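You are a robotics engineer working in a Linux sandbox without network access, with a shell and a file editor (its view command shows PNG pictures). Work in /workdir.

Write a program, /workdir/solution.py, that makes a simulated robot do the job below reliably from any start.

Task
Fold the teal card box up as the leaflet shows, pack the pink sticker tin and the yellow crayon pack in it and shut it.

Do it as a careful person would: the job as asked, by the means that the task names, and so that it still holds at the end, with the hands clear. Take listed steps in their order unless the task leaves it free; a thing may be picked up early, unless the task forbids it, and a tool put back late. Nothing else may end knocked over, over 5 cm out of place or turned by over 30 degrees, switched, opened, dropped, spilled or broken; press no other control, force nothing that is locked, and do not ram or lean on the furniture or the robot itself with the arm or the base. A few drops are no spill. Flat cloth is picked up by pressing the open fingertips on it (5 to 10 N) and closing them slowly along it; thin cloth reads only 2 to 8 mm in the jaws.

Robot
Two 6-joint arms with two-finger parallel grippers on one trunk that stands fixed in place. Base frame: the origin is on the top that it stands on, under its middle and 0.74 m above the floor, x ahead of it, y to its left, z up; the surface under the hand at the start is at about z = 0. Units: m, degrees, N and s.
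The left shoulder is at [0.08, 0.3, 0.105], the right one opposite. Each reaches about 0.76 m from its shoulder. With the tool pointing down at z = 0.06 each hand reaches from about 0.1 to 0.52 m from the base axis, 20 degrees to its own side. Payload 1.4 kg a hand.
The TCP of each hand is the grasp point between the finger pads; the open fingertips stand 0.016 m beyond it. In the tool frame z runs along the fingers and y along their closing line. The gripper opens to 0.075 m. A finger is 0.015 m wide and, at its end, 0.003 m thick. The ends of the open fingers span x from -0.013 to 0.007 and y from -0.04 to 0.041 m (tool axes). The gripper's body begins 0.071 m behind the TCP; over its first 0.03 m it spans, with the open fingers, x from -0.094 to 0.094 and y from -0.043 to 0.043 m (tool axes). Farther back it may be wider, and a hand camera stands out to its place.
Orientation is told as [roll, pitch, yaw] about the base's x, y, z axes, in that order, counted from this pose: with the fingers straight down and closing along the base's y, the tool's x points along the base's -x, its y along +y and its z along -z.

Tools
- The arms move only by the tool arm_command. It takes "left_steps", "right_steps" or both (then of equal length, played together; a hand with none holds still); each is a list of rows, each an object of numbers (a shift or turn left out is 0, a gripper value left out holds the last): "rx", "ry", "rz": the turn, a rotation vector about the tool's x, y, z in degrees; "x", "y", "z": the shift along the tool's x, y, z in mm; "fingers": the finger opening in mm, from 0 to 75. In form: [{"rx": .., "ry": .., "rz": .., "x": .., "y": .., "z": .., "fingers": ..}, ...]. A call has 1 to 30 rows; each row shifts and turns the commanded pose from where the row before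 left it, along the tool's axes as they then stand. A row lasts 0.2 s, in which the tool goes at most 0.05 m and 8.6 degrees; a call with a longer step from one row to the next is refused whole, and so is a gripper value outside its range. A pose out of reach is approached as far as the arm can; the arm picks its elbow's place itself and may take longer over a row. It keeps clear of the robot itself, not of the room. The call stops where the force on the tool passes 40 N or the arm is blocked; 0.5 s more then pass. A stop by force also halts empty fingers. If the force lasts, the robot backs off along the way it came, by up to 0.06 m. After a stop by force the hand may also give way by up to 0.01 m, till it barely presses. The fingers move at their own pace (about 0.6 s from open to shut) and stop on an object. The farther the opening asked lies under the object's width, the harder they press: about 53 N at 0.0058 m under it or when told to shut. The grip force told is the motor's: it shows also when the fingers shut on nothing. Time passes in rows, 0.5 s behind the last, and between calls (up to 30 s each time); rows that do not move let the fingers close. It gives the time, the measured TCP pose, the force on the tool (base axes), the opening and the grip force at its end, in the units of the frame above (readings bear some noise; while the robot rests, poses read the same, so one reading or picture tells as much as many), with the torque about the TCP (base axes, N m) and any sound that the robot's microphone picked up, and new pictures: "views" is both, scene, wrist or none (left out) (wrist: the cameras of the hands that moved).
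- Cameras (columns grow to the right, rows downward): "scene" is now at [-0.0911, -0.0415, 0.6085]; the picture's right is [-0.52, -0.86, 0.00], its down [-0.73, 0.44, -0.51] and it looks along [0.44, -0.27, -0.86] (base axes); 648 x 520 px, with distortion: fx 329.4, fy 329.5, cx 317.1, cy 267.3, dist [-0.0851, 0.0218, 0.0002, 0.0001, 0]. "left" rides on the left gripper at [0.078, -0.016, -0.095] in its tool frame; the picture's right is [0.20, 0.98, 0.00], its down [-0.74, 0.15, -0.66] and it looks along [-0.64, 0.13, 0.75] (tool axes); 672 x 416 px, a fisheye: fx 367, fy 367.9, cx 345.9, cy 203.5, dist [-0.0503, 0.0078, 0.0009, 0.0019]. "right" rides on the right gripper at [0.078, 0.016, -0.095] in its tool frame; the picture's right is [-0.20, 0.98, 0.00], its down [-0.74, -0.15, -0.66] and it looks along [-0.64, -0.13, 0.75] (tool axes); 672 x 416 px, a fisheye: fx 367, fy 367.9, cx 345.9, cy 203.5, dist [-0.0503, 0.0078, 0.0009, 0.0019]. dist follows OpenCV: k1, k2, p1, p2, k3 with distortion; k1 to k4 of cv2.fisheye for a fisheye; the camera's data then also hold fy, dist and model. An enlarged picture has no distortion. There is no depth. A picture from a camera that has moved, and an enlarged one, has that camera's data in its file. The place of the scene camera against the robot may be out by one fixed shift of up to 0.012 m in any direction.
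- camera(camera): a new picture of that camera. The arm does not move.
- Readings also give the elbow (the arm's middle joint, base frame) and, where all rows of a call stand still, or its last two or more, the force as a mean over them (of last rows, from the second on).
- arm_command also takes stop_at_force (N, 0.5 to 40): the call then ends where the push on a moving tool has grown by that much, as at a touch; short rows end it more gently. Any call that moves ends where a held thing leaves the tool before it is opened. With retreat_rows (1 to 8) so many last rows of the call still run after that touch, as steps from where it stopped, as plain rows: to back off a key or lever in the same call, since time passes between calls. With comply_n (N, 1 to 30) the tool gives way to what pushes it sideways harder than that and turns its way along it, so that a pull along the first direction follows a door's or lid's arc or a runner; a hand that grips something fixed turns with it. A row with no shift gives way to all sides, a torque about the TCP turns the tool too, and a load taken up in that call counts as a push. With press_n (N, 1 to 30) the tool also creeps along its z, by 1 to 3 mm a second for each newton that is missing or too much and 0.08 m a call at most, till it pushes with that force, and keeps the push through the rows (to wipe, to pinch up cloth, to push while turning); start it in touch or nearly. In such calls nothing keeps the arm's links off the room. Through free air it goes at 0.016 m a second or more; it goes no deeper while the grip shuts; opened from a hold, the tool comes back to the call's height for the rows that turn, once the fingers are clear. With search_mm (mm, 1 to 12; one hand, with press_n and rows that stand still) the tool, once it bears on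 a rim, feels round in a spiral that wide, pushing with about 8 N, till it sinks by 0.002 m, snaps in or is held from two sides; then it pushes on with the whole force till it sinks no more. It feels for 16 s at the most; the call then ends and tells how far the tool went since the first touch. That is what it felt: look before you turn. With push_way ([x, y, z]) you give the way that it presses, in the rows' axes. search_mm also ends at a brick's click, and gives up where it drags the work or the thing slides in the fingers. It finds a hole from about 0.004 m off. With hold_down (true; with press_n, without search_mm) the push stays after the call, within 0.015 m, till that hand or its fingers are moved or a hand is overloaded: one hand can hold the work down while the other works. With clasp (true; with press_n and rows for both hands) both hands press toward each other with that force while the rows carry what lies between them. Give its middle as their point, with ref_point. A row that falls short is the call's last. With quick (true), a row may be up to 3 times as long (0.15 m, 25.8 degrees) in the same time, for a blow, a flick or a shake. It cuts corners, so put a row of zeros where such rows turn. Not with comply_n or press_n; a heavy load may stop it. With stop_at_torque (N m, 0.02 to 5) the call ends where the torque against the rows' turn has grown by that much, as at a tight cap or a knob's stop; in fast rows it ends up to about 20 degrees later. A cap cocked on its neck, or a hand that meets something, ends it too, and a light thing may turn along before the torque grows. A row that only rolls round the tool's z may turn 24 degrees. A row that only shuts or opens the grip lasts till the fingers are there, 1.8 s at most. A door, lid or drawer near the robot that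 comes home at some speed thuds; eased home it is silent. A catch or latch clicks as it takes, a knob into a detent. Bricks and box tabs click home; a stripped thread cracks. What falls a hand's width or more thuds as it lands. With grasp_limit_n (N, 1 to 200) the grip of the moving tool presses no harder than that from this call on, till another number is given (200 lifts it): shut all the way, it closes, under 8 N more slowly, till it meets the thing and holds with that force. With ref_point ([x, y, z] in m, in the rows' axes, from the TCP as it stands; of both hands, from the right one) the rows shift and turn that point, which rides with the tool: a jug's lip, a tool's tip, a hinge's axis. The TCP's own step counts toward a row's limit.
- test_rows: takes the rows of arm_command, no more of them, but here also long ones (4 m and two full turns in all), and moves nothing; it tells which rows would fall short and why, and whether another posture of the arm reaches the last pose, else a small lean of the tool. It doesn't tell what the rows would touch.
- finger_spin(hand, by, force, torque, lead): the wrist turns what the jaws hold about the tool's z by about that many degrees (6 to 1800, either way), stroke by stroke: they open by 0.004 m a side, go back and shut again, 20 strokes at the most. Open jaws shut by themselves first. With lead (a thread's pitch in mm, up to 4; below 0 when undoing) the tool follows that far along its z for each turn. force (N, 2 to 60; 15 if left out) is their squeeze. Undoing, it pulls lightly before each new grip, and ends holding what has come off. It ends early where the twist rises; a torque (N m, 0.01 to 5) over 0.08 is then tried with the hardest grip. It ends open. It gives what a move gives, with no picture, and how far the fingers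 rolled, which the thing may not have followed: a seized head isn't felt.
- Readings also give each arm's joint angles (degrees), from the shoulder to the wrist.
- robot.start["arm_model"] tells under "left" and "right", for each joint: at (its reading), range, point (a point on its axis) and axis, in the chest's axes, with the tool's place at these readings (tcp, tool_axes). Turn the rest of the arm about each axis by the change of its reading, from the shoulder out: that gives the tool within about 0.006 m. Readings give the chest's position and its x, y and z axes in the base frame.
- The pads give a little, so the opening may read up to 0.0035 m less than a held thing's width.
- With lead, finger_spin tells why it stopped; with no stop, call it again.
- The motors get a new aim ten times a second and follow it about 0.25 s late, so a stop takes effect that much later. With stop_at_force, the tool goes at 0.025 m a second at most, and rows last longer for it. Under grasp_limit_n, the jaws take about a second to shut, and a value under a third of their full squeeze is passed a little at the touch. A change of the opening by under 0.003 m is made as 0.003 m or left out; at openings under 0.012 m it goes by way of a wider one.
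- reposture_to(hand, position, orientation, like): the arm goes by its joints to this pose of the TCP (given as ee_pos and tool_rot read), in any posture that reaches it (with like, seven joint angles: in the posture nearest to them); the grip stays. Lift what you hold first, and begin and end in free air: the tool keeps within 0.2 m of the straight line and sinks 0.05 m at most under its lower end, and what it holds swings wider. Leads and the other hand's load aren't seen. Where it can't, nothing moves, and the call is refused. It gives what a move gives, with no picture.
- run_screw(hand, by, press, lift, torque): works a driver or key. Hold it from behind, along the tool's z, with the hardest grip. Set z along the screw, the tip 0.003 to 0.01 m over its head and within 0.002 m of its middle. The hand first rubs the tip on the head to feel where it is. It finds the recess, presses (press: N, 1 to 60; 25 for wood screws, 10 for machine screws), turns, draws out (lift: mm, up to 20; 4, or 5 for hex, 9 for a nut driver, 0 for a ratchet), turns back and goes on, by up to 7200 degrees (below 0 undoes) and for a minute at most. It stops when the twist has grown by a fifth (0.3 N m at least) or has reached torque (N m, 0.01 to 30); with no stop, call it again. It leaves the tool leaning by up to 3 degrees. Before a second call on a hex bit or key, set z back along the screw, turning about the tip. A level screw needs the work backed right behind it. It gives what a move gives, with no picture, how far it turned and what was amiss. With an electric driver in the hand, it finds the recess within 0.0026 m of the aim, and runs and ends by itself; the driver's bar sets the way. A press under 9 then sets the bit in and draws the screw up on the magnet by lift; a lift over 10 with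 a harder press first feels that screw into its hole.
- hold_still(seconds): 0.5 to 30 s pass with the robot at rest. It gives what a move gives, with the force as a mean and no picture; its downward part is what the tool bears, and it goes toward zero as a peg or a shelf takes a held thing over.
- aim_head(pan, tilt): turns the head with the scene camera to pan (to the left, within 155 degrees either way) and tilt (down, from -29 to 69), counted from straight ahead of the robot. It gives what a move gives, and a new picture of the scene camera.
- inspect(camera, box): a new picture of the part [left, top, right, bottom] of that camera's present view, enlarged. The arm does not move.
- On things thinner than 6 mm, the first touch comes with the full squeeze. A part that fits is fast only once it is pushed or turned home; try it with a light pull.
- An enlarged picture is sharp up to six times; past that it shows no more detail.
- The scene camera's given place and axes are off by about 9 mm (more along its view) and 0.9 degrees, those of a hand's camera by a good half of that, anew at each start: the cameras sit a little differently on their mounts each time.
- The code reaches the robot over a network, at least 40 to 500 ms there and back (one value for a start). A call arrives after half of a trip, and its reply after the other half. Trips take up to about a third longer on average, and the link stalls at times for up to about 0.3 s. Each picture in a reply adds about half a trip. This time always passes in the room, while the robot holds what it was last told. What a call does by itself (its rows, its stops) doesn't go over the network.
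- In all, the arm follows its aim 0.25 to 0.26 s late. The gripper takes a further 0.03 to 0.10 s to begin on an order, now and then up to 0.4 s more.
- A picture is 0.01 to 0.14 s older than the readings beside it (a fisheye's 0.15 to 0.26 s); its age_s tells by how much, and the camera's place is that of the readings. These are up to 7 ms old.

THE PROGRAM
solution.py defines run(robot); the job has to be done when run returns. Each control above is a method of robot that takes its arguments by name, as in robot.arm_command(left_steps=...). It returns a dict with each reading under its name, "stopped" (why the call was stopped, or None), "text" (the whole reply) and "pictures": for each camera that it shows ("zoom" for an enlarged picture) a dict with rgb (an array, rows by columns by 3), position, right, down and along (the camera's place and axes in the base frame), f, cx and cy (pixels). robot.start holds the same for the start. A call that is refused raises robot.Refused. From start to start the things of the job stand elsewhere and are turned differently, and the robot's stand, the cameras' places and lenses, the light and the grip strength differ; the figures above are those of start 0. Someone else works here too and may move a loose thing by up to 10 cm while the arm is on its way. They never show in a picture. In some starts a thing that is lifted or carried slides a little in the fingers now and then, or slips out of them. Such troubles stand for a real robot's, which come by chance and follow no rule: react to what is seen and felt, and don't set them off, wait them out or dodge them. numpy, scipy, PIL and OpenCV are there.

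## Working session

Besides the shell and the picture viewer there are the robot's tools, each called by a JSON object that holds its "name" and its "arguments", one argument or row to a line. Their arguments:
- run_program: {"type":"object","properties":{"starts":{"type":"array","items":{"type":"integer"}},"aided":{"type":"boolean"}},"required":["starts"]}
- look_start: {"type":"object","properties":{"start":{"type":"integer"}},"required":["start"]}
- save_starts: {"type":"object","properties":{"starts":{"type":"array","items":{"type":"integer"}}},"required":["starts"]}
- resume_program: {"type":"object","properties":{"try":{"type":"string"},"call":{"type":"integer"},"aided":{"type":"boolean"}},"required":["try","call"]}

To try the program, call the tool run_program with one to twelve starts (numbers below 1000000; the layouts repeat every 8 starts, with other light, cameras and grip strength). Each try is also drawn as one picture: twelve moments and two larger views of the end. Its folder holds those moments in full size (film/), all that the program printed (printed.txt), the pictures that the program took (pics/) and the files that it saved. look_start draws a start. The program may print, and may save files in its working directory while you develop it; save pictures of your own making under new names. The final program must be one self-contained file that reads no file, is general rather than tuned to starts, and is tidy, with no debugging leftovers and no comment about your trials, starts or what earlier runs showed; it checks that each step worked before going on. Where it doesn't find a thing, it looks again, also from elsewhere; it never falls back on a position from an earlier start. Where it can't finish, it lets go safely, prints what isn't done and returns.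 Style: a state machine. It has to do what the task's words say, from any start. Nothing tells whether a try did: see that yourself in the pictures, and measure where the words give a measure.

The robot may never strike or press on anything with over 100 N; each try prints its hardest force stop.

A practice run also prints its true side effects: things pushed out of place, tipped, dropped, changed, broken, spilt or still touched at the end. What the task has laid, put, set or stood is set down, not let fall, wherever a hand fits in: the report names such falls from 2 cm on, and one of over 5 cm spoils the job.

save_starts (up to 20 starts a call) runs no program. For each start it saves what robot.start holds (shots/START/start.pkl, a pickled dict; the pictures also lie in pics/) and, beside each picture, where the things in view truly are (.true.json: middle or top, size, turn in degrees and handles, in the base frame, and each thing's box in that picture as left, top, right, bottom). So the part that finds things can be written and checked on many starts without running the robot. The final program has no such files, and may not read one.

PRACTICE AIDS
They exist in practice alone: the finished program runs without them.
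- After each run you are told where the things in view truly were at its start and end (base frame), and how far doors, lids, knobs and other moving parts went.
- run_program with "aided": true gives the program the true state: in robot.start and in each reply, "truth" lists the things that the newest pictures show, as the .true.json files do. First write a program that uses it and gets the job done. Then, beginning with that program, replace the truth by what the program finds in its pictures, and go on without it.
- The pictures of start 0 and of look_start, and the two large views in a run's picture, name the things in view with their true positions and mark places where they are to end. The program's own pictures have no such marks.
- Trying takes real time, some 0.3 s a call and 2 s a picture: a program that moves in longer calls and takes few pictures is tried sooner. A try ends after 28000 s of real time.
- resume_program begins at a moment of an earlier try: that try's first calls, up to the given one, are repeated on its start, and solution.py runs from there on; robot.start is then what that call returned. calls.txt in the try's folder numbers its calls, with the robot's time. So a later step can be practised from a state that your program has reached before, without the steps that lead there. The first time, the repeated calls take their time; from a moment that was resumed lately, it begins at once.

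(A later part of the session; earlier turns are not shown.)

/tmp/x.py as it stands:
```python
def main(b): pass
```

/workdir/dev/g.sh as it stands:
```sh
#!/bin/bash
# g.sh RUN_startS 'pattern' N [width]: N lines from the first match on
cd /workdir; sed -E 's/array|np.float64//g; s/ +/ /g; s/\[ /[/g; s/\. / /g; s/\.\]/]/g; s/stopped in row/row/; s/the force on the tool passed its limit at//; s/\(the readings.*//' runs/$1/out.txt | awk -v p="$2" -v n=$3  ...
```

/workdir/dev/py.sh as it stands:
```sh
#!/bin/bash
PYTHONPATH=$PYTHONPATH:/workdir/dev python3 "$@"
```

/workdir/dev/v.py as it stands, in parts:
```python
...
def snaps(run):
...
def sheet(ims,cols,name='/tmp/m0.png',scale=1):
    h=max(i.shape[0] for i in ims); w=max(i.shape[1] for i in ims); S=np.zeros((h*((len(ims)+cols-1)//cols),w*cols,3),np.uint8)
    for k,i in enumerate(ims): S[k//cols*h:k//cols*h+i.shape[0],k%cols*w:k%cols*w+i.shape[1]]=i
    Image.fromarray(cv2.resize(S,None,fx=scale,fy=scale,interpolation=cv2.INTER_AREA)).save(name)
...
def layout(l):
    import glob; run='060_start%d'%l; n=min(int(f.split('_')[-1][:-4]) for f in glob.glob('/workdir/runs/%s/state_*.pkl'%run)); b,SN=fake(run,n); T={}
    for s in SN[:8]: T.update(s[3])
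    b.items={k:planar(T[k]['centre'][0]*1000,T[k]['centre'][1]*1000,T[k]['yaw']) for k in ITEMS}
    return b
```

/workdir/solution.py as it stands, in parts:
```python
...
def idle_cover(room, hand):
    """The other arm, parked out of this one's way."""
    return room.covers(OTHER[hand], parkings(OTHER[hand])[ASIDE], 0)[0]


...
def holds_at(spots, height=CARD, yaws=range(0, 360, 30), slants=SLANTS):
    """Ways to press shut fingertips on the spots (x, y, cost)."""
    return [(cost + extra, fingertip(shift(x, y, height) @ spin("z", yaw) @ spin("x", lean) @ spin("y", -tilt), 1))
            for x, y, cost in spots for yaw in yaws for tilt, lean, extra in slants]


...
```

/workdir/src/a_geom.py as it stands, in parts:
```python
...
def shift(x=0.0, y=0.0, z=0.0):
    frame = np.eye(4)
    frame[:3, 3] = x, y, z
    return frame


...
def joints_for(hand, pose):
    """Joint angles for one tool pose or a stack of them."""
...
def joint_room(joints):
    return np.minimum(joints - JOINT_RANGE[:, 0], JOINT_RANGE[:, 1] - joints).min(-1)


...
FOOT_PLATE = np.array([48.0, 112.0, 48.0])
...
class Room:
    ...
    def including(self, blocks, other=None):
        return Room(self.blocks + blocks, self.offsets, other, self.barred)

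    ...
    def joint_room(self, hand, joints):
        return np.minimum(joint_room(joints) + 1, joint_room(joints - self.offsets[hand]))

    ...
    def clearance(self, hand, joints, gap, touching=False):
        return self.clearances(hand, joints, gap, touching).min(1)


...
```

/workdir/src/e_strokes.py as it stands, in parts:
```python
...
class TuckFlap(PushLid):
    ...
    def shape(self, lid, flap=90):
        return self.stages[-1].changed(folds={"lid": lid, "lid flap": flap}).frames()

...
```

```bash
cd /workdir && cat src/b_rig.py; sed -n 398,416p runs/095_start63/calls.txt | cut -c1-200; ls runs/095_start63/film | head -20
```

```text
# ---------------------------------------------------------------- driving the arms

class Hitch(Exception):
    """A step did not go as planned."""


class NoWay(Hitch):
    """An arm can't get where it should."""


class Stuck(Exception):
    """The job can't be finished."""


ROW_KEYS = ("rx", "ry", "rz", "x", "y", "z")


class Arm:
    """One arm. Poses are true ones: the offsets found for its joints stand between them and the readings."""

    def __init__(self, rig, hand):
        self.rig, self.hand = rig, hand
        self.offsets = rig.offsets[hand]
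        self.command = self.reading()
        self.command_known, self.engaged, self.loaded = False, False, False

    def other(self):
        return self.rig.arms[OTHER[self.hand]]

    def reading(self):
        reply = self.rig.reply
        pose = shift(*np.array(reply[self.hand + "_ee_pos"]) * 1000)
        pose[:3, :3] = Rotation.from_euler("xyz", reply[self.hand + "_tool_rot"], degrees=True).as_matrix() @ DOWN[:3, :3]
        return pose

    def joints(self):
        return joints_for(self.hand, self.reading()) + self.offsets

    def pose(self):
        return pose_at(self.hand, self.joints())

    def aim(self):
        return pose_at(self.hand, joints_for(self.hand, self.command) + self.offsets)

    def gap(self):
        return self.rig.reply[self.hand + "_finger_gap"] * 1000

    def cover(self, room):
        return room.covers(self.hand, self.joints(), self.gap())[0]

    def force(self):
        return np.array(self.rig.reply[self.hand + "_ft_force"])

    def torque(self):
        return np.array(self.rig.reply[self.hand + "_ft_torque"])

    def play(self, poses, gaps=None, push=-UP, **options):
        """Go through the poses, a row for each. Card that slides out from between the fingers is no reason to stop."""
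        gaps, self.engaged = [gaps] * len(poses) if np.ndim(gaps) == 0 else gaps, True
        joints = joints_for(self.hand, np.array(poses)) - self.offsets
        if joint_room(joints).min() < -25 or np.abs(np.diff([joints_for(self.hand, self.command), *joints], axis=0)).max() > 45:
            raise Hitch(f"the {self.hand} arm can't reach that far")
        ahead = list(zip(pose_at(self.hand, np.array([within_range(self.hand, row) for row in joints])), gaps))
        while ahead:
            steps, last = [], self.command
            for pose, gap in ahead:
                steps += [(step, gap) for step in between(last, pose, 48, 8.4)]
                last = pose
            rows = [dict(zip(ROW_KEYS, map(float, untwist(inverse(start) @ step))))
                    | ({} if gap is None else {"fingers": float(np.clip(gap, 0, WIDE))})
                    for start, (step, gap) in zip([self.command] + [step for step, _ in steps], steps[:30])]
            if "press_n" in options:
                options["push_way"] = [float(v) for v in push @ self.command[:3, :3]]
            reply = self.rig.ask("arm_command", **{self.hand + "_steps": rows}, **options)
            trouble = reply["stopped"] or next((value for key, value in reply.items() if "out of reach" in key), None)
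            if trouble:
                self.command, self.command_known = self.reading(), False
                slid = re.search(r"row (\d+).*left the tool", trouble)
                if not slid:
                    self.rig.barred += [(self.hand, self.joints())] * ("force" not in trouble)
                    raise Hitch(f"{self.hand} arm: {trouble}")
                P(trouble)
                ahead = steps[int(slid[1]):]
                continue
            self.command, ahead = steps[len(rows) - 1][0].copy(), steps[len(rows):]
            if "press_n" in options:
                self.command[:3, 3] += push * ((self.reading() - self.command)[:3, 3] @ push)
                self.command_known = False
        return self.rig.reply

    def move(self, poses, gap=None, step=20.0, turn=5.0, **options):
        """Go through the poses along straight lines."""
        starts = [self.aim(), *poses]
        self.play([pose for a, b in zip(starts, poses) for pose in between(a, b, step, turn)], gap, **options)

    def stay(self, rows, gap=None, **options):
        return self.play([self.aim()] * rows, gap, **options)

    def rise(self, height, step=12.0):
        self.move([shift(z=height) @ self.aim()], step=step)

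    def back_off(self, distance):
        """Draw the fingers out along themselves."""
        self.move([self.aim() @ shift(z=-distance)], step=15)

    def resync(self):
        """Pressing moves the commanded pose by an untold amount; in free air, set it anew."""
        if self.command_known:
            return
        pose = self.reading()
        turn = Rotation.from_matrix(pose[:3, :3] @ DOWN[:3, :3]).as_euler("xyz", degrees=True)
        try:
            self.rig.ask("reposture_to", hand=self.hand, position=[float(v) for v in pose[:3, 3] / 1000],
                         orientation=[float(v) for v in turn], like=self.rig.reply[self.hand + "_joint angles"])
            self.command, self.command_known = pose, True
        except Hitch as hitch:
            P(hitch)
            self.command[2, 3] = pose[2, 3]

    def travel(self, goal, room, gap=None, wary=()):
        """Go to a pose or to joint angles by a way that is clear, if possible also of the blocks that it is wary of."""
        self.resync()
        goal = joints_for(self.hand, goal) if goal.ndim == 2 else goal
        goal = within_range(self.hand, goal - self.offsets) + self.offsets
        start = joints_for(self.hand, self.aim())
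        if np.abs(goal - start).max() < 1.5 and gap is None:
            return
        cover, width = self.other().cover(room), max(self.gap(), gap or 0)
        wary = [block for block, clear in zip(wary, Room(list(wary), room.offsets).clearances(self.hand, start[None], width)[0]) if clear > 0]
        ways = (find_way(room.including(blocks, cover), self.hand, start, goal, width, want) for blocks, want in ((wary, 14), ([], 9), ([], 3)))
        if room.including([], cover).clearance(self.hand, goal[None], width)[0] < -12 or not (way := next(filter(None, ways), None)):
            if gap is not None and gap < self.gap() - 10:
                self.stay(3, gap)
                return self.travel(pose_at(self.hand, goal), room, None, wary)
            P("   no way", self.hand, room.including([], cover).clearances(self.hand, np.array([start, goal]), width).min(0))
            self.rig.barred.append((self.hand, goal))
            raise NoWay(f"no clear way for the {self.hand} arm")
        self.play(pose_at(self.hand, np.vstack([joint_line(a, b, 5.0)[1:] for a, b in zip(way, way[1:])])), gap)
        self.engaged = False


class Rig:
    """The robot, its newest readings and its two arms."""

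    def __init__(self, robot):
        self.robot, self.reply, self.clicks, self.barred = robot, robot.start, 0, []
        self.offsets = {hand: np.zeros(6) for hand in HANDS}
        self.arms = {hand: Arm(self, hand) for hand in HANDS}

    def ask(self, control, **arguments):
        try:
            reply = getattr(self.robot, control)(**arguments)
        except self.robot.Refused as refusal:
            raise Hitch(f"{control} refused: {refusal}") from refusal
        if "left_ee_pos" in reply:
            self.reply = reply
        self.clicks += str(reply.get("heard")).count("click")
        return reply
398 957.9 s arm_command
399 961.2 s arm_command
400 962.7 s arm_command
401 965.1 s arm_command
402 966.1 s arm_command
403 967.8 s arm_command
404 969.5 s arm_command
405 971.3 s arm_command
406 972.2 s reposture_to
407 978.8 s arm_command
408 979.8 s reposture_to
409 984.6 s arm_command
410 984.9 s inspect
411 993.5 s camera
412 994.9 s inspect
413 1003.1 s arm_command
414 1004.3 s arm_command
415 1014.5 s arm_command
416 1017.1 s arm_command
00_0s.png
01_90s.png
02_212s.png
03_615s.png
04_958s.png
05_1320s.png
06_1667s.png
07_1974s.png
08_2312s.png
09_2788s.png
10_3094s.png
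11_3359s.png
```

```bash
cd /workdir && cat > /tmp/t2.py <<'EOF'
from v import *
S=snaps('095_start63')
sel=[s for s in S if 386<=s[2].get('call',0)<=420]
for s in sel: print(s[0],s[2]['call'],s[2]['left_ee_pos'],s[2]['right_ee_pos'],s[3]['teal card box']['centre'],s[3]['teal card box']['yaw'],s[3]['card box leaflet']['centre'])
sheet([cv2.resize(s[1]['rgb'],(430,int(430*s[1]['rgb'].shape[0]/s[1]['rgb'].shape[1]))) for s in sel[:6]],3)
EOF
dev/py.sh /tmp/t2.py
```

```text
zoom 388 [0.2672, 0.181, 0.2069] [0.2921, -0.3824, 0.2037] [0.182, -0.135, 0.002] 90.0 [0.46, -0.025, 0.133]
left 392 [0.1576, -0.0521, 0.0981] [0.3923, -0.1863, 0.0841] [0.182, -0.135, 0.002] 90.0 [0.46, -0.025, 0.133]
right 396 [0.1555, -0.0526, 0.0554] [0.3924, -0.1862, 0.0842] [0.182, -0.137, 0.002] 90.0 [0.46, -0.025, 0.133]
zoom 410 [0.2702, 0.1819, 0.2058] [0.2887, -0.3767, 0.2023] [0.296, -0.31, 0.109] -11.0 [0.46, -0.025, 0.133]
scene 411 [0.2702, 0.1819, 0.2058] [0.2887, -0.3767, 0.2023] [0.297, -0.31, 0.109] -11.0 [0.46, -0.025, 0.133]
zoom 412 [0.2702, 0.1819, 0.2058] [0.2887, -0.3767, 0.2023] [0.297, -0.31, 0.109] -11.0 [0.46, -0.025, 0.133]
right 414 [0.2704, 0.1818, 0.206] [0.2114, -0.1865, 0.1428] [0.313, -0.297, 0.002] 17.0 [0.46, -0.025, 0.133]
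zoom 417 [0.2704, 0.1818, 0.206] [0.0606, -0.5472, 0.2048] [0.313, -0.297, 0.002] 17.0 [0.512, -0.012, 0.133]
right 420 [0.2705, 0.1818, 0.2059] [0.1762, -0.1069, 0.1615] [0.313, -0.297, 0.002] 17.0 [0.512, -0.012, 0.133]
```

View /tmp/m0.png

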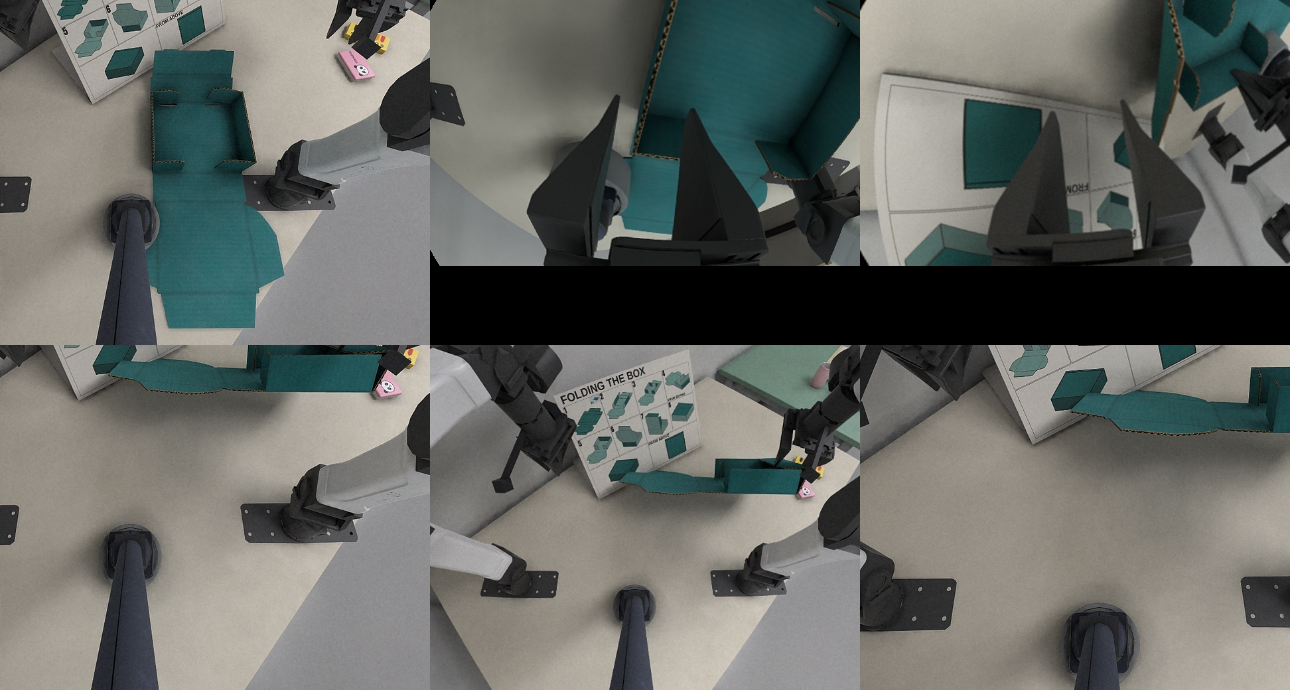

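```bash
cd /workdir && cat > /tmp/st3.py <<'EOF'
import re,glob,sys,collections
pat=sys.argv[1]; want=sys.argv[2]
for d in sorted(glob.glob('/workdir/runs/%s_start*'%pat)):
    t=re.sub(r'array|np.float64','',open(d+'/out.txt').read()); out=[]
    for blk in t.split('\n-- ')[1:]:
        h=blk.split('\n')[0]
        if not re.match(want,h): continue
        m=re.match(r'(\w+) ([a-z ]+) (-?[\d.]+) (\w+) (\(.*?\))',h)
        ab=''.join(w[0] for w in m[2].split())
        pk=[int(x) for x in re.findall(r' %s=(-?\d+)'%ab,blk.split(' look ')[0])]
        lk=re.search(r' look .*?\|(.*?)\|',blk); rest=re.findall(r' %s=(-?\d+)'%ab,lk[1]) if lk else []
        pr=re.search(r' (?:press|roll) . tip \[(.*?)\] lag \[(.*?)\] F \[(.*?)\] gap ([\d.]+)',blk)
        st=re.search(r'STOPPED.*\'(\w+:\d+)\'\]',blk)
        f=lambda s:','.join('%.0f'%float(x) for x in s.split())
        out.append('%s %s%s %s>%s %s%s'%(ab,m[4][0],m[5].replace(' ',''),max(pk) if pk else '',rest[0] if rest else '=', (f(pr[1])+'/'+f(pr[3])) if pr and len(sys.argv)>3 else '',' STOP '+st[1] if st else ''))
    print(d[-2:],'; '.join(out))
EOF
python3 /tmp/st3.py 095 'FoldOver (left|right) side' v; echo; python3 /tmp/st3.py 095 'LiftEdge' | sed -E 's/ +/ /g; s/ ;/;/g'; grep -h STOPPED runs/095_*/out.txt | grep -o "'[a-z_]*:[0-9]*'\]" | sort | uniq -c | sort -rn | while read n l; do k=$(echo $l | tr -dc 0-9); echo $n $l $(sed -n ${k}p solution.py | cut -c1-110); done
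```

```text
56 rs r(30,-22,0,1) 161>83 28,-61,16/4,1,29; ls l(-15,-30,0,-1) 162>86 -11,-58,14/-4,6,28
57 rs l(0,-22,0,-1) 148>82 -1,-54,22/-8,3,27; rs l(-30,-30,-25,1) 162>92 -28,-56,19/-8,4,26; ls r(-15,-30,-12,-1) 154>85 -12,-50,19/-9,9,28
58 rs l(-30,-30,-12,1) 161>83 -28,-59,18/1,3,25; ls r(-30,-30,-12,-1) 154>80 -28,-53,16/-9,8,28; ls r(-30,-30,-12,-1) 154>89 -27,-52,17/-8,7,30
59 rs l(0,-30,-12,-1) 157>84 3,-57,18/-9,4,26; ls r(15,-30,0,1) 162>83 12,-58,16/5,6,26
60 rs l(0,-22,0,1) 162>83 1,-60,16/5,2,28; ls r(0,-30,0,1) 162>84 -4,-58,16/4,7,29
61 rs r(30,-30,12,1) 155>86 30,-56,22/10,4,27; ls l(30,-30,0,-1) 162>82 35,-63,15/-2,3,25
62 rs r(-15,-22,0,-1) 162>86 -16,-60,17/-5,1,27; ls l(15,-30,12,1) 154>80 7,-55,24/7,7,29; ls l(15,-30,0,1) 162>93 12,-58,18/3,9,30
63 rs l(-30,-22,-12,1) 161>85 -32,-57,18/-2,5,25; ls r(-15,-30,0,-1) 148>82 -16,-58,23/-4,5,26
65 rs l(0,-30,-12,1) 161>88 3,-60,21/0,3,24; ls r(30,-30,0,1) 161>84 26,-59,17/3,6,27
67 rs l(0,-30,-12,-1) 157>84 3,-56,20/-8,3,27; ls r(15,-30,0,1) 162>83 13,-58,19/4,7,25
71 rs l(-30,-22,-25,1) 161>82 -31,-59,19/-8,4,25; ls r(-15,-30,0,-1) 161>85 -16,-60,17/-4,4,25
79 rs l(-30,-30,-25,1) 161>82 -28,-57,22/-7,6,26; ls r(-15,-30,0,-1) 148>80 -15,-57,23/-3,4,26; ls r(-30,-30,0,-1) 151>87 -26,-57,25/-2,3,26

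56 rs r(0,0,-1) 40>15; ls r(0,0,1) 10>10; ls r(0,0,1) 50>21; iw l(20,0,-1) 36>13; iw l(20,0,-1) 52>22; rlw l(-18,0,1) >6 STOP do:1405; rlw l(-30,0,1) >9 STOP do:1405; rlw l(-30,0,1) >= STOP do:1405; rlw l(-18,-10,1) >= STOP do:1405; llw l(18,0,-1) 40>14; lf l(-30,0,1) 41>16 
57 rs l(0,0,1) 8>8; rs l(-15,0,1) 48>20; ls l(0,0,-1) 12>12; ls l(-15,0,-1) 52>22; iw r(20,0,-1) 36>10; iw r(20,0,-1) 48>20; rlw l(-18,0,1) >10 STOP do:1405; rlw l(-18,0,1) 51>21; llw l(5,0,-1) 40>15; lf r(0,0,1) 10>10; lf r(-30,0,1) 51>21 
58 rs l(0,0,1) 6>6; rs l(15,0,1) 46>18; ls l(0,0,-1) >6 STOP do:1405; ls l(0,0,-1) 45>16; iw r(20,0,-1) 38>13; iw r(20,0,-1) 48>22; rlw l(-5,0,1) 7>7; rlw l(-5,0,1) 47>20; llw l(18,0,-1) 9>9; llw l(5,0,-1) 48>20; lf l(0,10,-1) 40>11; lf r(0,0,1) >14; lf r(-30,0,1) 55>24 
59 rs l(0,0,1) 9>9; rs l(-15,0,1) 49>20; ls l(0,0,-1) 8>8; ls l(-30,0,-1) 44>16; iw r(20,0,-1) 37>13; iw r(20,0,-1) 52>22; rlw l(-18,0,1) >6 STOP do:1405; rlw l(-18,0,1) >11 STOP do:1405; rlw l(-5,0,1) >= STOP do:1405; llw l(30,0,-1) 41>14; llw l(18,0,-1) 54>24; lf r(-30,0,1) 12>12; lf r(0,-10,1) 53>23 
60 rs l(0,0,1) 39>14; ls l(0,0,-1) 8>8; ls l(0,0,-1) 49>20; iw r(20,0,-1) 37>13; iw N(0,0,1) >=; iw N(0,0,1) >=; rlw l(-18,0,1) 40>15; llw l(18,0,-1) 8>9; llw l(18,0,-1) 50>21; lf r(0,-10,1) 41>15; lf r(-30,0,1) 56>24 
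61 rs r(0,0,-1) 10>10; rs r(-15,0,-1) 50>21; ls r(0,0,1) 11>11; ls r(-15,0,1) >16 STOP do:1405; iw r(20,0,-1) 35>11; iw r(0,0,-1) 49>20; rlw l(-5,0,1) 40>15; llw l(18,0,1) 40>15; lf l(-30,0,1) 41>15 
62 rs r(0,0,-1) 6>8; rs r(30,0,-1) >12 STOP do:1405; ls l(-15,0,-1) 7>8; ls l(0,0,1) 49>20; iw l(0,0,-1) 37>14; iw l(0,0,-1) 56>25; rlw l(-18,0,1) >4 STOP do:1405; rlw l(-5,0,1) >8 STOP do:1405; rlw l(-5,0,1) >11 STOP do:1405; llw l(18,0,1) 40>15; lf l(-30,0,1) 41>16 
63 rs r(0,0,1) >7 STOP do:1405; rs r(0,0,1) >14 STOP do:1405; ls r(-15,0,-1) 9>9; ls r(-30,0,-1) 49>20; iw r(-20,10,1) 4>5; iw r(20,0,-1) 43>17 
65 rs l(0,0,1) 11>11; rs l(-15,0,1) 51>22; ls l(0,0,-1) 13>13; iw r(20,0,-1) 35>13; iw r(0,0,-1) 52>22; rlw l(-18,0,1) 13>13; rlw l(-18,0,1) 55>24; llw l(18,0,-1) 40>15; lf l(0,10,-1) 11>11; lf r(-30,0,1) 52>23 
67 rs l(0,0,1) 7>7; rs l(0,0,1) 48>18; ls l(0,0,-1) 8>8; ls l(15,0,-1) 47>19; iw r(20,0,-1) 36>13; iw r(0,0,-1) 52>22; rlw l(-18,0,1) >9 STOP do:1405; rlw l(-18,0,1) >12 STOP do:1405; rlw l(-5,0,1) 53>23; llw l(18,0,-1) 8>8; llw l(5,0,-1) 49>21; lf r(-30,0,1) 40>15; lf r(-30,0,1) 56>26 
71 rs r(0,0,-1) 5>5; rs r(-15,0,-1) >10 STOP do:1405; rs r(-30,0,1) >14 STOP do:1405; ls r(-15,0,-1) 40>12; ls r(-15,0,-1) 52>19; iw r(0,0,1) >=; iw r(0,0,1) 38>13; iw r(-20,0,1) 52>21; rlw r(-5,0,1) >=; rlw r(-5,0,1) 7>7; rlw r(-5,0,1) 48>20; llw r(5,0,-1) 39>14; lf r(-30,0,1) 40>15; lf r(-30,0,1) 55>25 
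79 rs r(0,0,1) 6>7; rs r(15,0,-1) >13 STOP do:1405; ls r(-15,0,-1) 9>9; ls r(-15,0,-1) 49>20; iw r(0,0,1) >=; iw r(-20,10,1) 3>4; iw r(-20,10,1) >=; iw r(0,0,-1) 41>15; rlw r(-5,0,1) >7 STOP do:1405; rlw r(-5,0,1) 48>20; llw r(5,-10,1) 40>13; llw l(5,0,-1) 54>23; lf r(-30,0,1) 7>9; lf r(-30,0,1) 49>20 
22 'do:1405'] arm.play([pivot @ shift(0, -(angle / 12) __pycache__ bak dev pics runs shots solution.py src start0 2) @ spin("x", angle) @ inverse(pivot) @ arm.aim() for ang
5 'travel:529'] self.play(pose_at(self.hand, np.vstack([joint_line(a, b, 5.0)[1:] for a, b in zip(way, way[1:])])), ga
1 'let_go:2226'] arm.move([arm.pose()])
1 'do:1991'] arm.stay(2, self.gap, grasp_limit_n=200)
1 'do:1835'] arm.move(path[1:3], step=6)
1 'do:1558'] arm.play(poses, gaps)
```

```bash
cd /workdir && dev/g.sh 095_start57 '^-- TuckFlap' 75 175 | grep -v "^ poke [567][159]"
```

```text
-- TuckFlap lid 9.6 left (0, (110.0), 75, 0, 1) [0 -77] [0 -57.6] call 813
 hold r tip [-0.3 -74.8 60.1] lag [-0.3 2.2 0 ] F [2 -3.5 12.5] gap 0.0 box 304 -120 3 0 
 pushed l tip [-0.7 20.5 149.2] lag [-0.4 1.2 0.1] F [-2.5 3.7 -0.4] gap 0.0 box 304 -120 3 0 bw=90 l=36
 over l tip [-1.3 0.3 130.4] lag [-0.2 0.2 2.4] F [-2.8 3.4 0 ] gap 0.0 box 305 -123 2 0 bw=90 l=50
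 taken r tip [-0.8 -52.1 153.9] lag [-0.6 -1.5 0.4] F [2.3 -1.2 1.9] gap 50.5 box 305 -123 2 0 bw=90 l=52 lf=71
 backing l tip [-3.3 83.4 44.1] lag [-0.7 0.5 0.1] F [-3 3.4 -0.7] gap 0.0 box 305 -123 2 0 bw=90 l=52 lf=71
 poke 57 78 given -7.5 r tip [-0.6 -54.9 142.7] lag [-0.4 -1 0.7] F [0.8 -0.3 1.7] gap 50.5 box 305 -123 2 0 bw=90 l=55 lf=76
 poke 62 106 given -7.5 r tip [-0.8 -47.1 121.6] lag [-1.1 -1.9 0.2] F [2.5 -2.6 0.7] gap 50.7 box 305 -123 2 0 bw=90 l=59 lf=97
 poke 66 112 given -7.5 r tip [-0.1 -51.9 105.5] lag [0 0.7 0.8] F [1.4 0.7 1.5] gap 32.1 box 305 -123 2 0 bw=90 l=65 lf=107
 poke 76 110 given -7.5 r tip [-0.5 -56.6 79.7] lag [-0.9 -1.4 -0.2] F [0.4 -2.6 2.1] gap 35.2 box 305 -123 2 0 bw=90 l=76 lf=100
 on lid l tip [-0.3 -7.2 83.9] lag [0.6 0.7 1 ] F [-0.8 1.8 3.9] gap 0.0 box 305 -123 2 0 bw=87 l=80 lf=94
 left r tip [1.1 -90 109.7] lag [0.6 1.3 1.3] F [-2.5 2 -0.6] gap 48.1 box 305 -123 2 0 bw=87 l=81 lf=94
 home l tip [0.1 -12.7 63.4] lag [1 -1.8 3.8] F [0.7 -0.1 3.1] gap 0.0 box 305 -123 2 0 bw=88 l=92 lf=87
 unsure 301 0.79
 look 290 0.88 at [305 -123 2] err [10.3 -3.2 -0.1] lbe-5 l+5 llw+16 lf+15 | rbe=90 bw=88 l=92 lf=87 | STATE 843 29m
-- PressLid lid 20.0 right call 843
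 down r tip [0.1 -46.8 59.4] lag [0.1 1.2 -0.6] F [0.5 0.8 0.2] gap 0.0 box 305 -124 2 0 
 look 299 0.87 at [305 -124 2] err [10.4 -2.5 -0.1] lbe-6 l+4 llw+16 lf-37 | | STATE 848 29m
-- PressLid lid 19.9 right call 848
 down r tip [-0.6 -49.2 58 ] lag [-0.6 -0.2 1 ] F [0.3 1.5 1.1] gap 0.0 box 305 -124 2 0 
 unsure 297 0.84
 look 312 0.89 at [305 -124 2] err [10.3 -2.5 -0.2] lbe-7 l+9 llw+16 lf-49 | | STATE 855 30m
-- PressLid lid 18.3 right call 855
 down r tip [30.2 -42.7 56.3] lag [0.2 6.3 2.3] F [-1 1 7.1] gap 0.0 box 305 -124 2 0 
 look 313 0.88 at [305 -124 2] err [10.4 -2.6 -0.2] lbe-7 l+19 llw+16 lf-80 | | STATE 860 30m
-- PressLid lid 19.4 right call 860
STOPPED call 862 [[27.9, 1.2, 0.0, 115.0, 56.1, 99.7, 54.5], [-1.0, 0.2, 18.4]] ['perform:2212', 'do:1835']
HITCH shut right arm: row 4 (right hand):  52 N 
 look 321 0.87 at [306 -120 2] err [11.1 -3.5 -0.2] lbe-7 l+23 llw+16 lf-97 | | STATE 868 30m
-- PressLid lid 17.8 right call 868
STOPPED call 869 [[34.2, -10.1, 0.0, 128.2, 41.3, 86.0, -59.0], [-3.0, -1.2, 3.8]] ['travel:2635', 'travel:529']
HITCH shut right arm: row 16 (right hand):  43 N 
 look 318 0.87 at [309 -120 2] err [10.3 -3.1 -0.1] lbe+13 l+25 llw+16 lf-110 | | STATE 875 30m
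-- PressLid lid 19.1 right call 875
STOPPED call 876 [[28.4, 3.2, 0.0, 112.7, 58.7, 76.1, -62.7], [-0.5, -1.4, 5.8]] ['travel:2635', 'travel:529']
HITCH shut right arm: row 28 (right hand):  46 N 
 look 318 0.88 at [309 -120 2] err [10.3 -3.2 -0.1] lbe+13 l+26 llw+16 lf-118 | | STATE 882 31m
-- PressLid lid 17.8 right call 882
STOPPED call 883 [[28.0, -9.2, 0.0, 126.7, 48.3, 73.7, -93.5], [-2.6, -1.4, 4.8]] ['travel:2635', 'travel:529']
HITCH shut right arm: row 28 (right hand):  55 N 
 look 320 0.88 at [309 -120 2] err [10.4 -3 -0.2] lbe+13 l+26 llw+16 lf-122 | | STATE 889 31m
-- PressLid lid 18.9 right call 889
STOPPED call 890 [[28.5, 2.2, 0.0, 113.9, 53.0, 81.0, -32.3], [-1.5, -1.1, 4.8]] ['travel:2635', 'travel:529']
HITCH shut right arm: row 15 (right hand):  44 N 
 unsure 300 0.84
 look 290 0.87 at [309 -120 2] err [10.4 -3 -0.1] lbe+13 l+3 llw+16 lf+18 | | STATE 898 31m
-- PressLid lid 18.4 right call 898
 down r tip [-29.9 -45.7 55.7] lag [0.1 3.3 4.7] F [-1 0.7 15 ] gap 0.0 box 309 -120 2 0 
 unsure 294 0.85
 look 332 0.83 at [309 -120 2] err [10.3 -3 -0.2] lbe+14 wt+3 l+41 llw+26 lf-39 | | STATE 905 32m
-- PressLid lid 18.9 right call 905
STOPPED call 906 [[31.5, 6.9, 0.0, 108.3, 66.2, 106.8, 88.1], [0.1, -1.5, 5.8]] ['travel:2635', 'travel:529']
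HITCH shut right arm: row 16 (right hand):  46 N 
 look 368 0.90 at [309 -120 2] err [10.5 -2.6 -0 ] lbe+30 wt+3 l-15 llw+26 lf+91 | | STATE 912 32m
END cpu 207 s
```

```bash
cd /workdir && sed -n 84,148p src/a_geom.py; grep -l "foot\|base" runs/*/out.txt | head -0; grep -h "STOPPED\|HITCH" runs/0*/out.txt | grep -io "[a-z ]*itself[a-z ]*\|too near[a-z ']*\|would [a-z ']*" | sort | uniq -c | sort -rn | head; cat > /tmp/t3.py <<'EOF'
from v import *
import solution as S
b=layout(1); b.items={}
room=b.around
slants=[(t,l,0) for t in (-45,-30,-14,0,14,27,42,55) for l in (-30,-16,0,16,30)]
H=np.array([p for _,p in holds_at([(0,0,0)],17,range(0,360,20),slants)])
def best(x,y,hand):
    P_=shift(x,y,0)@H; J=joints_for(hand,P_); ok=room.joint_room(hand,J)>1
    if not ok.any(): return -99
    c=room.including([],idle_cover(room,hand)).clearance(hand,J[ok],0,True); return c.max()
for plate in ([48,112,48],[40,102,14]):
    S.FOOT_PLATE[:]=plate; print(plate)
    for x in range(100,-41,-20):
        print('%4d'%x,' '.join('%4.0f/%-4.0f'%(best(x,y,'left'),best(x,y,'right')) for y in range(-60,-281,-30)))
EOF
dev/m.sh /tmp/x.py; dev/py.sh /tmp/t3.py
```

```text
# ---------------------------------------------------------------- the arms

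FOOT = {"left": np.array([60.0, 300.0, 0.0]), "right": np.array([60.0, -300.0, 0.0])}
SHOULDER_OUT, SHOULDER_UP = 20.0, 105.0
UPPER_ARM, FOREARM, WRIST_LINK, ELBOW_BEND = 264.0, 252.2, 73.9, math.radians(13.76)
WRIST_IN_TOOL = np.array([-44.1, 0.0, -166.5])
JOINT_RANGE = np.array([[-148, 148], [-88, 118], [29, 164], [-88, 88], [-78, 78], [-118, 118]], float)
UP = np.array([0.0, 0.0, 1.0])
DOWN = np.diag([-1.0, 1.0, -1.0, 1.0])
TIP = 16.0
WIDE = 75.0


def arm_plane(azimuth):
    c, s = np.cos(azimuth), np.sin(azimuth)
    return np.stack([c, s, 0 * c], -1), np.stack([-s, c, 0 * c], -1)


def joints_for(hand, pose):
    """Joint angles for one tool pose or a stack of them."""
    x, z = pose[..., :3, 0], pose[..., :3, 2]
    wrist = pose[..., :3, 3] + pose[..., :3, :3] @ WRIST_IN_TOOL - FOOT[hand]
    azimuth = np.arctan2(wrist[..., 1], wrist[..., 0])
    out, side = arm_plane(azimuth)
    pitch = np.arctan2(dot(z, out), z[..., 2]) % (2 * np.pi)
    normal = out * np.cos(pitch)[..., None] - UP * np.sin(pitch)[..., None]
    reach = dot(wrist, out) - SHOULDER_OUT - WRIST_LINK * np.sin(pitch)
    height = wrist[..., 2] - SHOULDER_UP - WRIST_LINK * np.cos(pitch)
    elbow = np.arccos(np.clip((reach ** 2 + height ** 2 - UPPER_ARM ** 2 - FOREARM ** 2) / (2 * UPPER_ARM * FOREARM), -1, 1))
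    shoulder = np.arctan2(reach, height) - np.arctan2(FOREARM * np.sin(elbow), UPPER_ARM + FOREARM * np.cos(elbow))
    return np.degrees(np.stack([azimuth, shoulder, elbow + ELBOW_BEND, pitch - shoulder - elbow - ELBOW_BEND,
                                np.arcsin(np.clip(dot(z, side), -1, 1)),
                                np.arctan2(dot(x, cross(z, normal)), dot(x, normal))], -1))


def chain(hand, joints):
    """Tool pose, and for upper arm, forearm and wrist link the root, the direction and the inward normal."""
    q = np.radians(joints)[..., None]
    out, side = arm_plane(q[..., 0, 0])
    q2, q3, q4, q5, q6 = (q[..., i, :] for i in range(1, 6))
    root, links = FOOT[hand] + out * SHOULDER_OUT + UP * SHOULDER_UP, []
    for length, angle in (UPPER_ARM, q2), (FOREARM, q2 + q3 - ELBOW_BEND), (WRIST_LINK, q2 + q3 + q4):
        along, normal = out * np.sin(angle) + UP * np.cos(angle), out * np.cos(angle) - UP * np.sin(angle)
        links.append(np.stack([root, along, normal], -2))
        root = root + length * along
    z = along * np.cos(q5) + side * np.sin(q5)
    x = normal * np.cos(q6) + cross(z, normal) * np.sin(q6)
    pose = np.zeros(z.shape[:-1] + (4, 4))
    pose[..., :3, :3] = np.stack([x, cross(z, x), z], -1)
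    pose[..., :3, 3] = root - pose[..., :3, :3] @ WRIST_IN_TOOL
    pose[..., 3, 3] = 1.0
    return pose, links


def pose_at(hand, joints):
    return chain(hand, joints)[0]


def within_range(hand, joints):
    """These joint angles, or those within their ranges that bring the fingertips nearest to the same pose."""
    low, high = (JOINT_RANGE + [1.3, -1.3]).T
    if ((low <= joints) & (joints <= high)).all():
        return joints
    wanted = inverse(pose_at(hand, joints) @ shift(z=TIP))
    return optimize.least_squares(lambda angles: untwist(wanted @ pose_at(hand, angles) @ shift(z=TIP)) * [1.5, 1.5, 0.5, 1, 1, 1],
     19 would meet the robot's body
     14 would meet the other arm
[48, 112, 48]
 100   60/61     63/61     60/56     40/31     12/3      -7/-7     -7/-7     -7/-7  
  80   44/47     59/57     61/55     41/30     11/2      -8/-9     -9/-9    -10/-10 
  60   28/35     49/55     51/50     40/30     11/2      -8/-9     -9/-12   -12/-15 
  40   16/25     38/45     42/43     36/30     11/2      -9/-9     -9/-10   -12/-12 
  20    6/18     31/38     34/41     35/29     11/2      -8/-6     -9/-7    -12/-7  
   0    2/16     20/37     32/41     34/31     16/9      -5/8      -7/8     -10/6   
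 -20    2/19     23/42     31/44     35/38     16/27     -0/27     -6/26     -9/21  
 -40   14/27     16/39     22/46     23/53     12/46      1/45     -3/40    -13/26  
[40, 102, 14]
 100   60/63     63/63     63/63     51/43     22/18      6/7       4/6       3/-4  
  80   44/47     62/61     63/61     50/41     22/17      5/6       4/5       1/-6  
  60   28/35     49/57     53/56     50/41     22/17      5/6       3/2       0/-10 
  40   16/25     38/47     42/43     50/41     22/16      4/6       3/3      -0/-6  
  20    6/18     31/44     41/43     42/39     23/16      5/8       4/6      -3/-4  
   0    2/16     25/44     40/45     41/39     29/25     17/19      7/19     -3/6   
 -20    2/19     23/46     31/44     36/44     27/38     19/36      9/27     -7/21  
 -40   14/27     16/39     22/46     28/53     21/48     13/48      3/40     -7/26  
```

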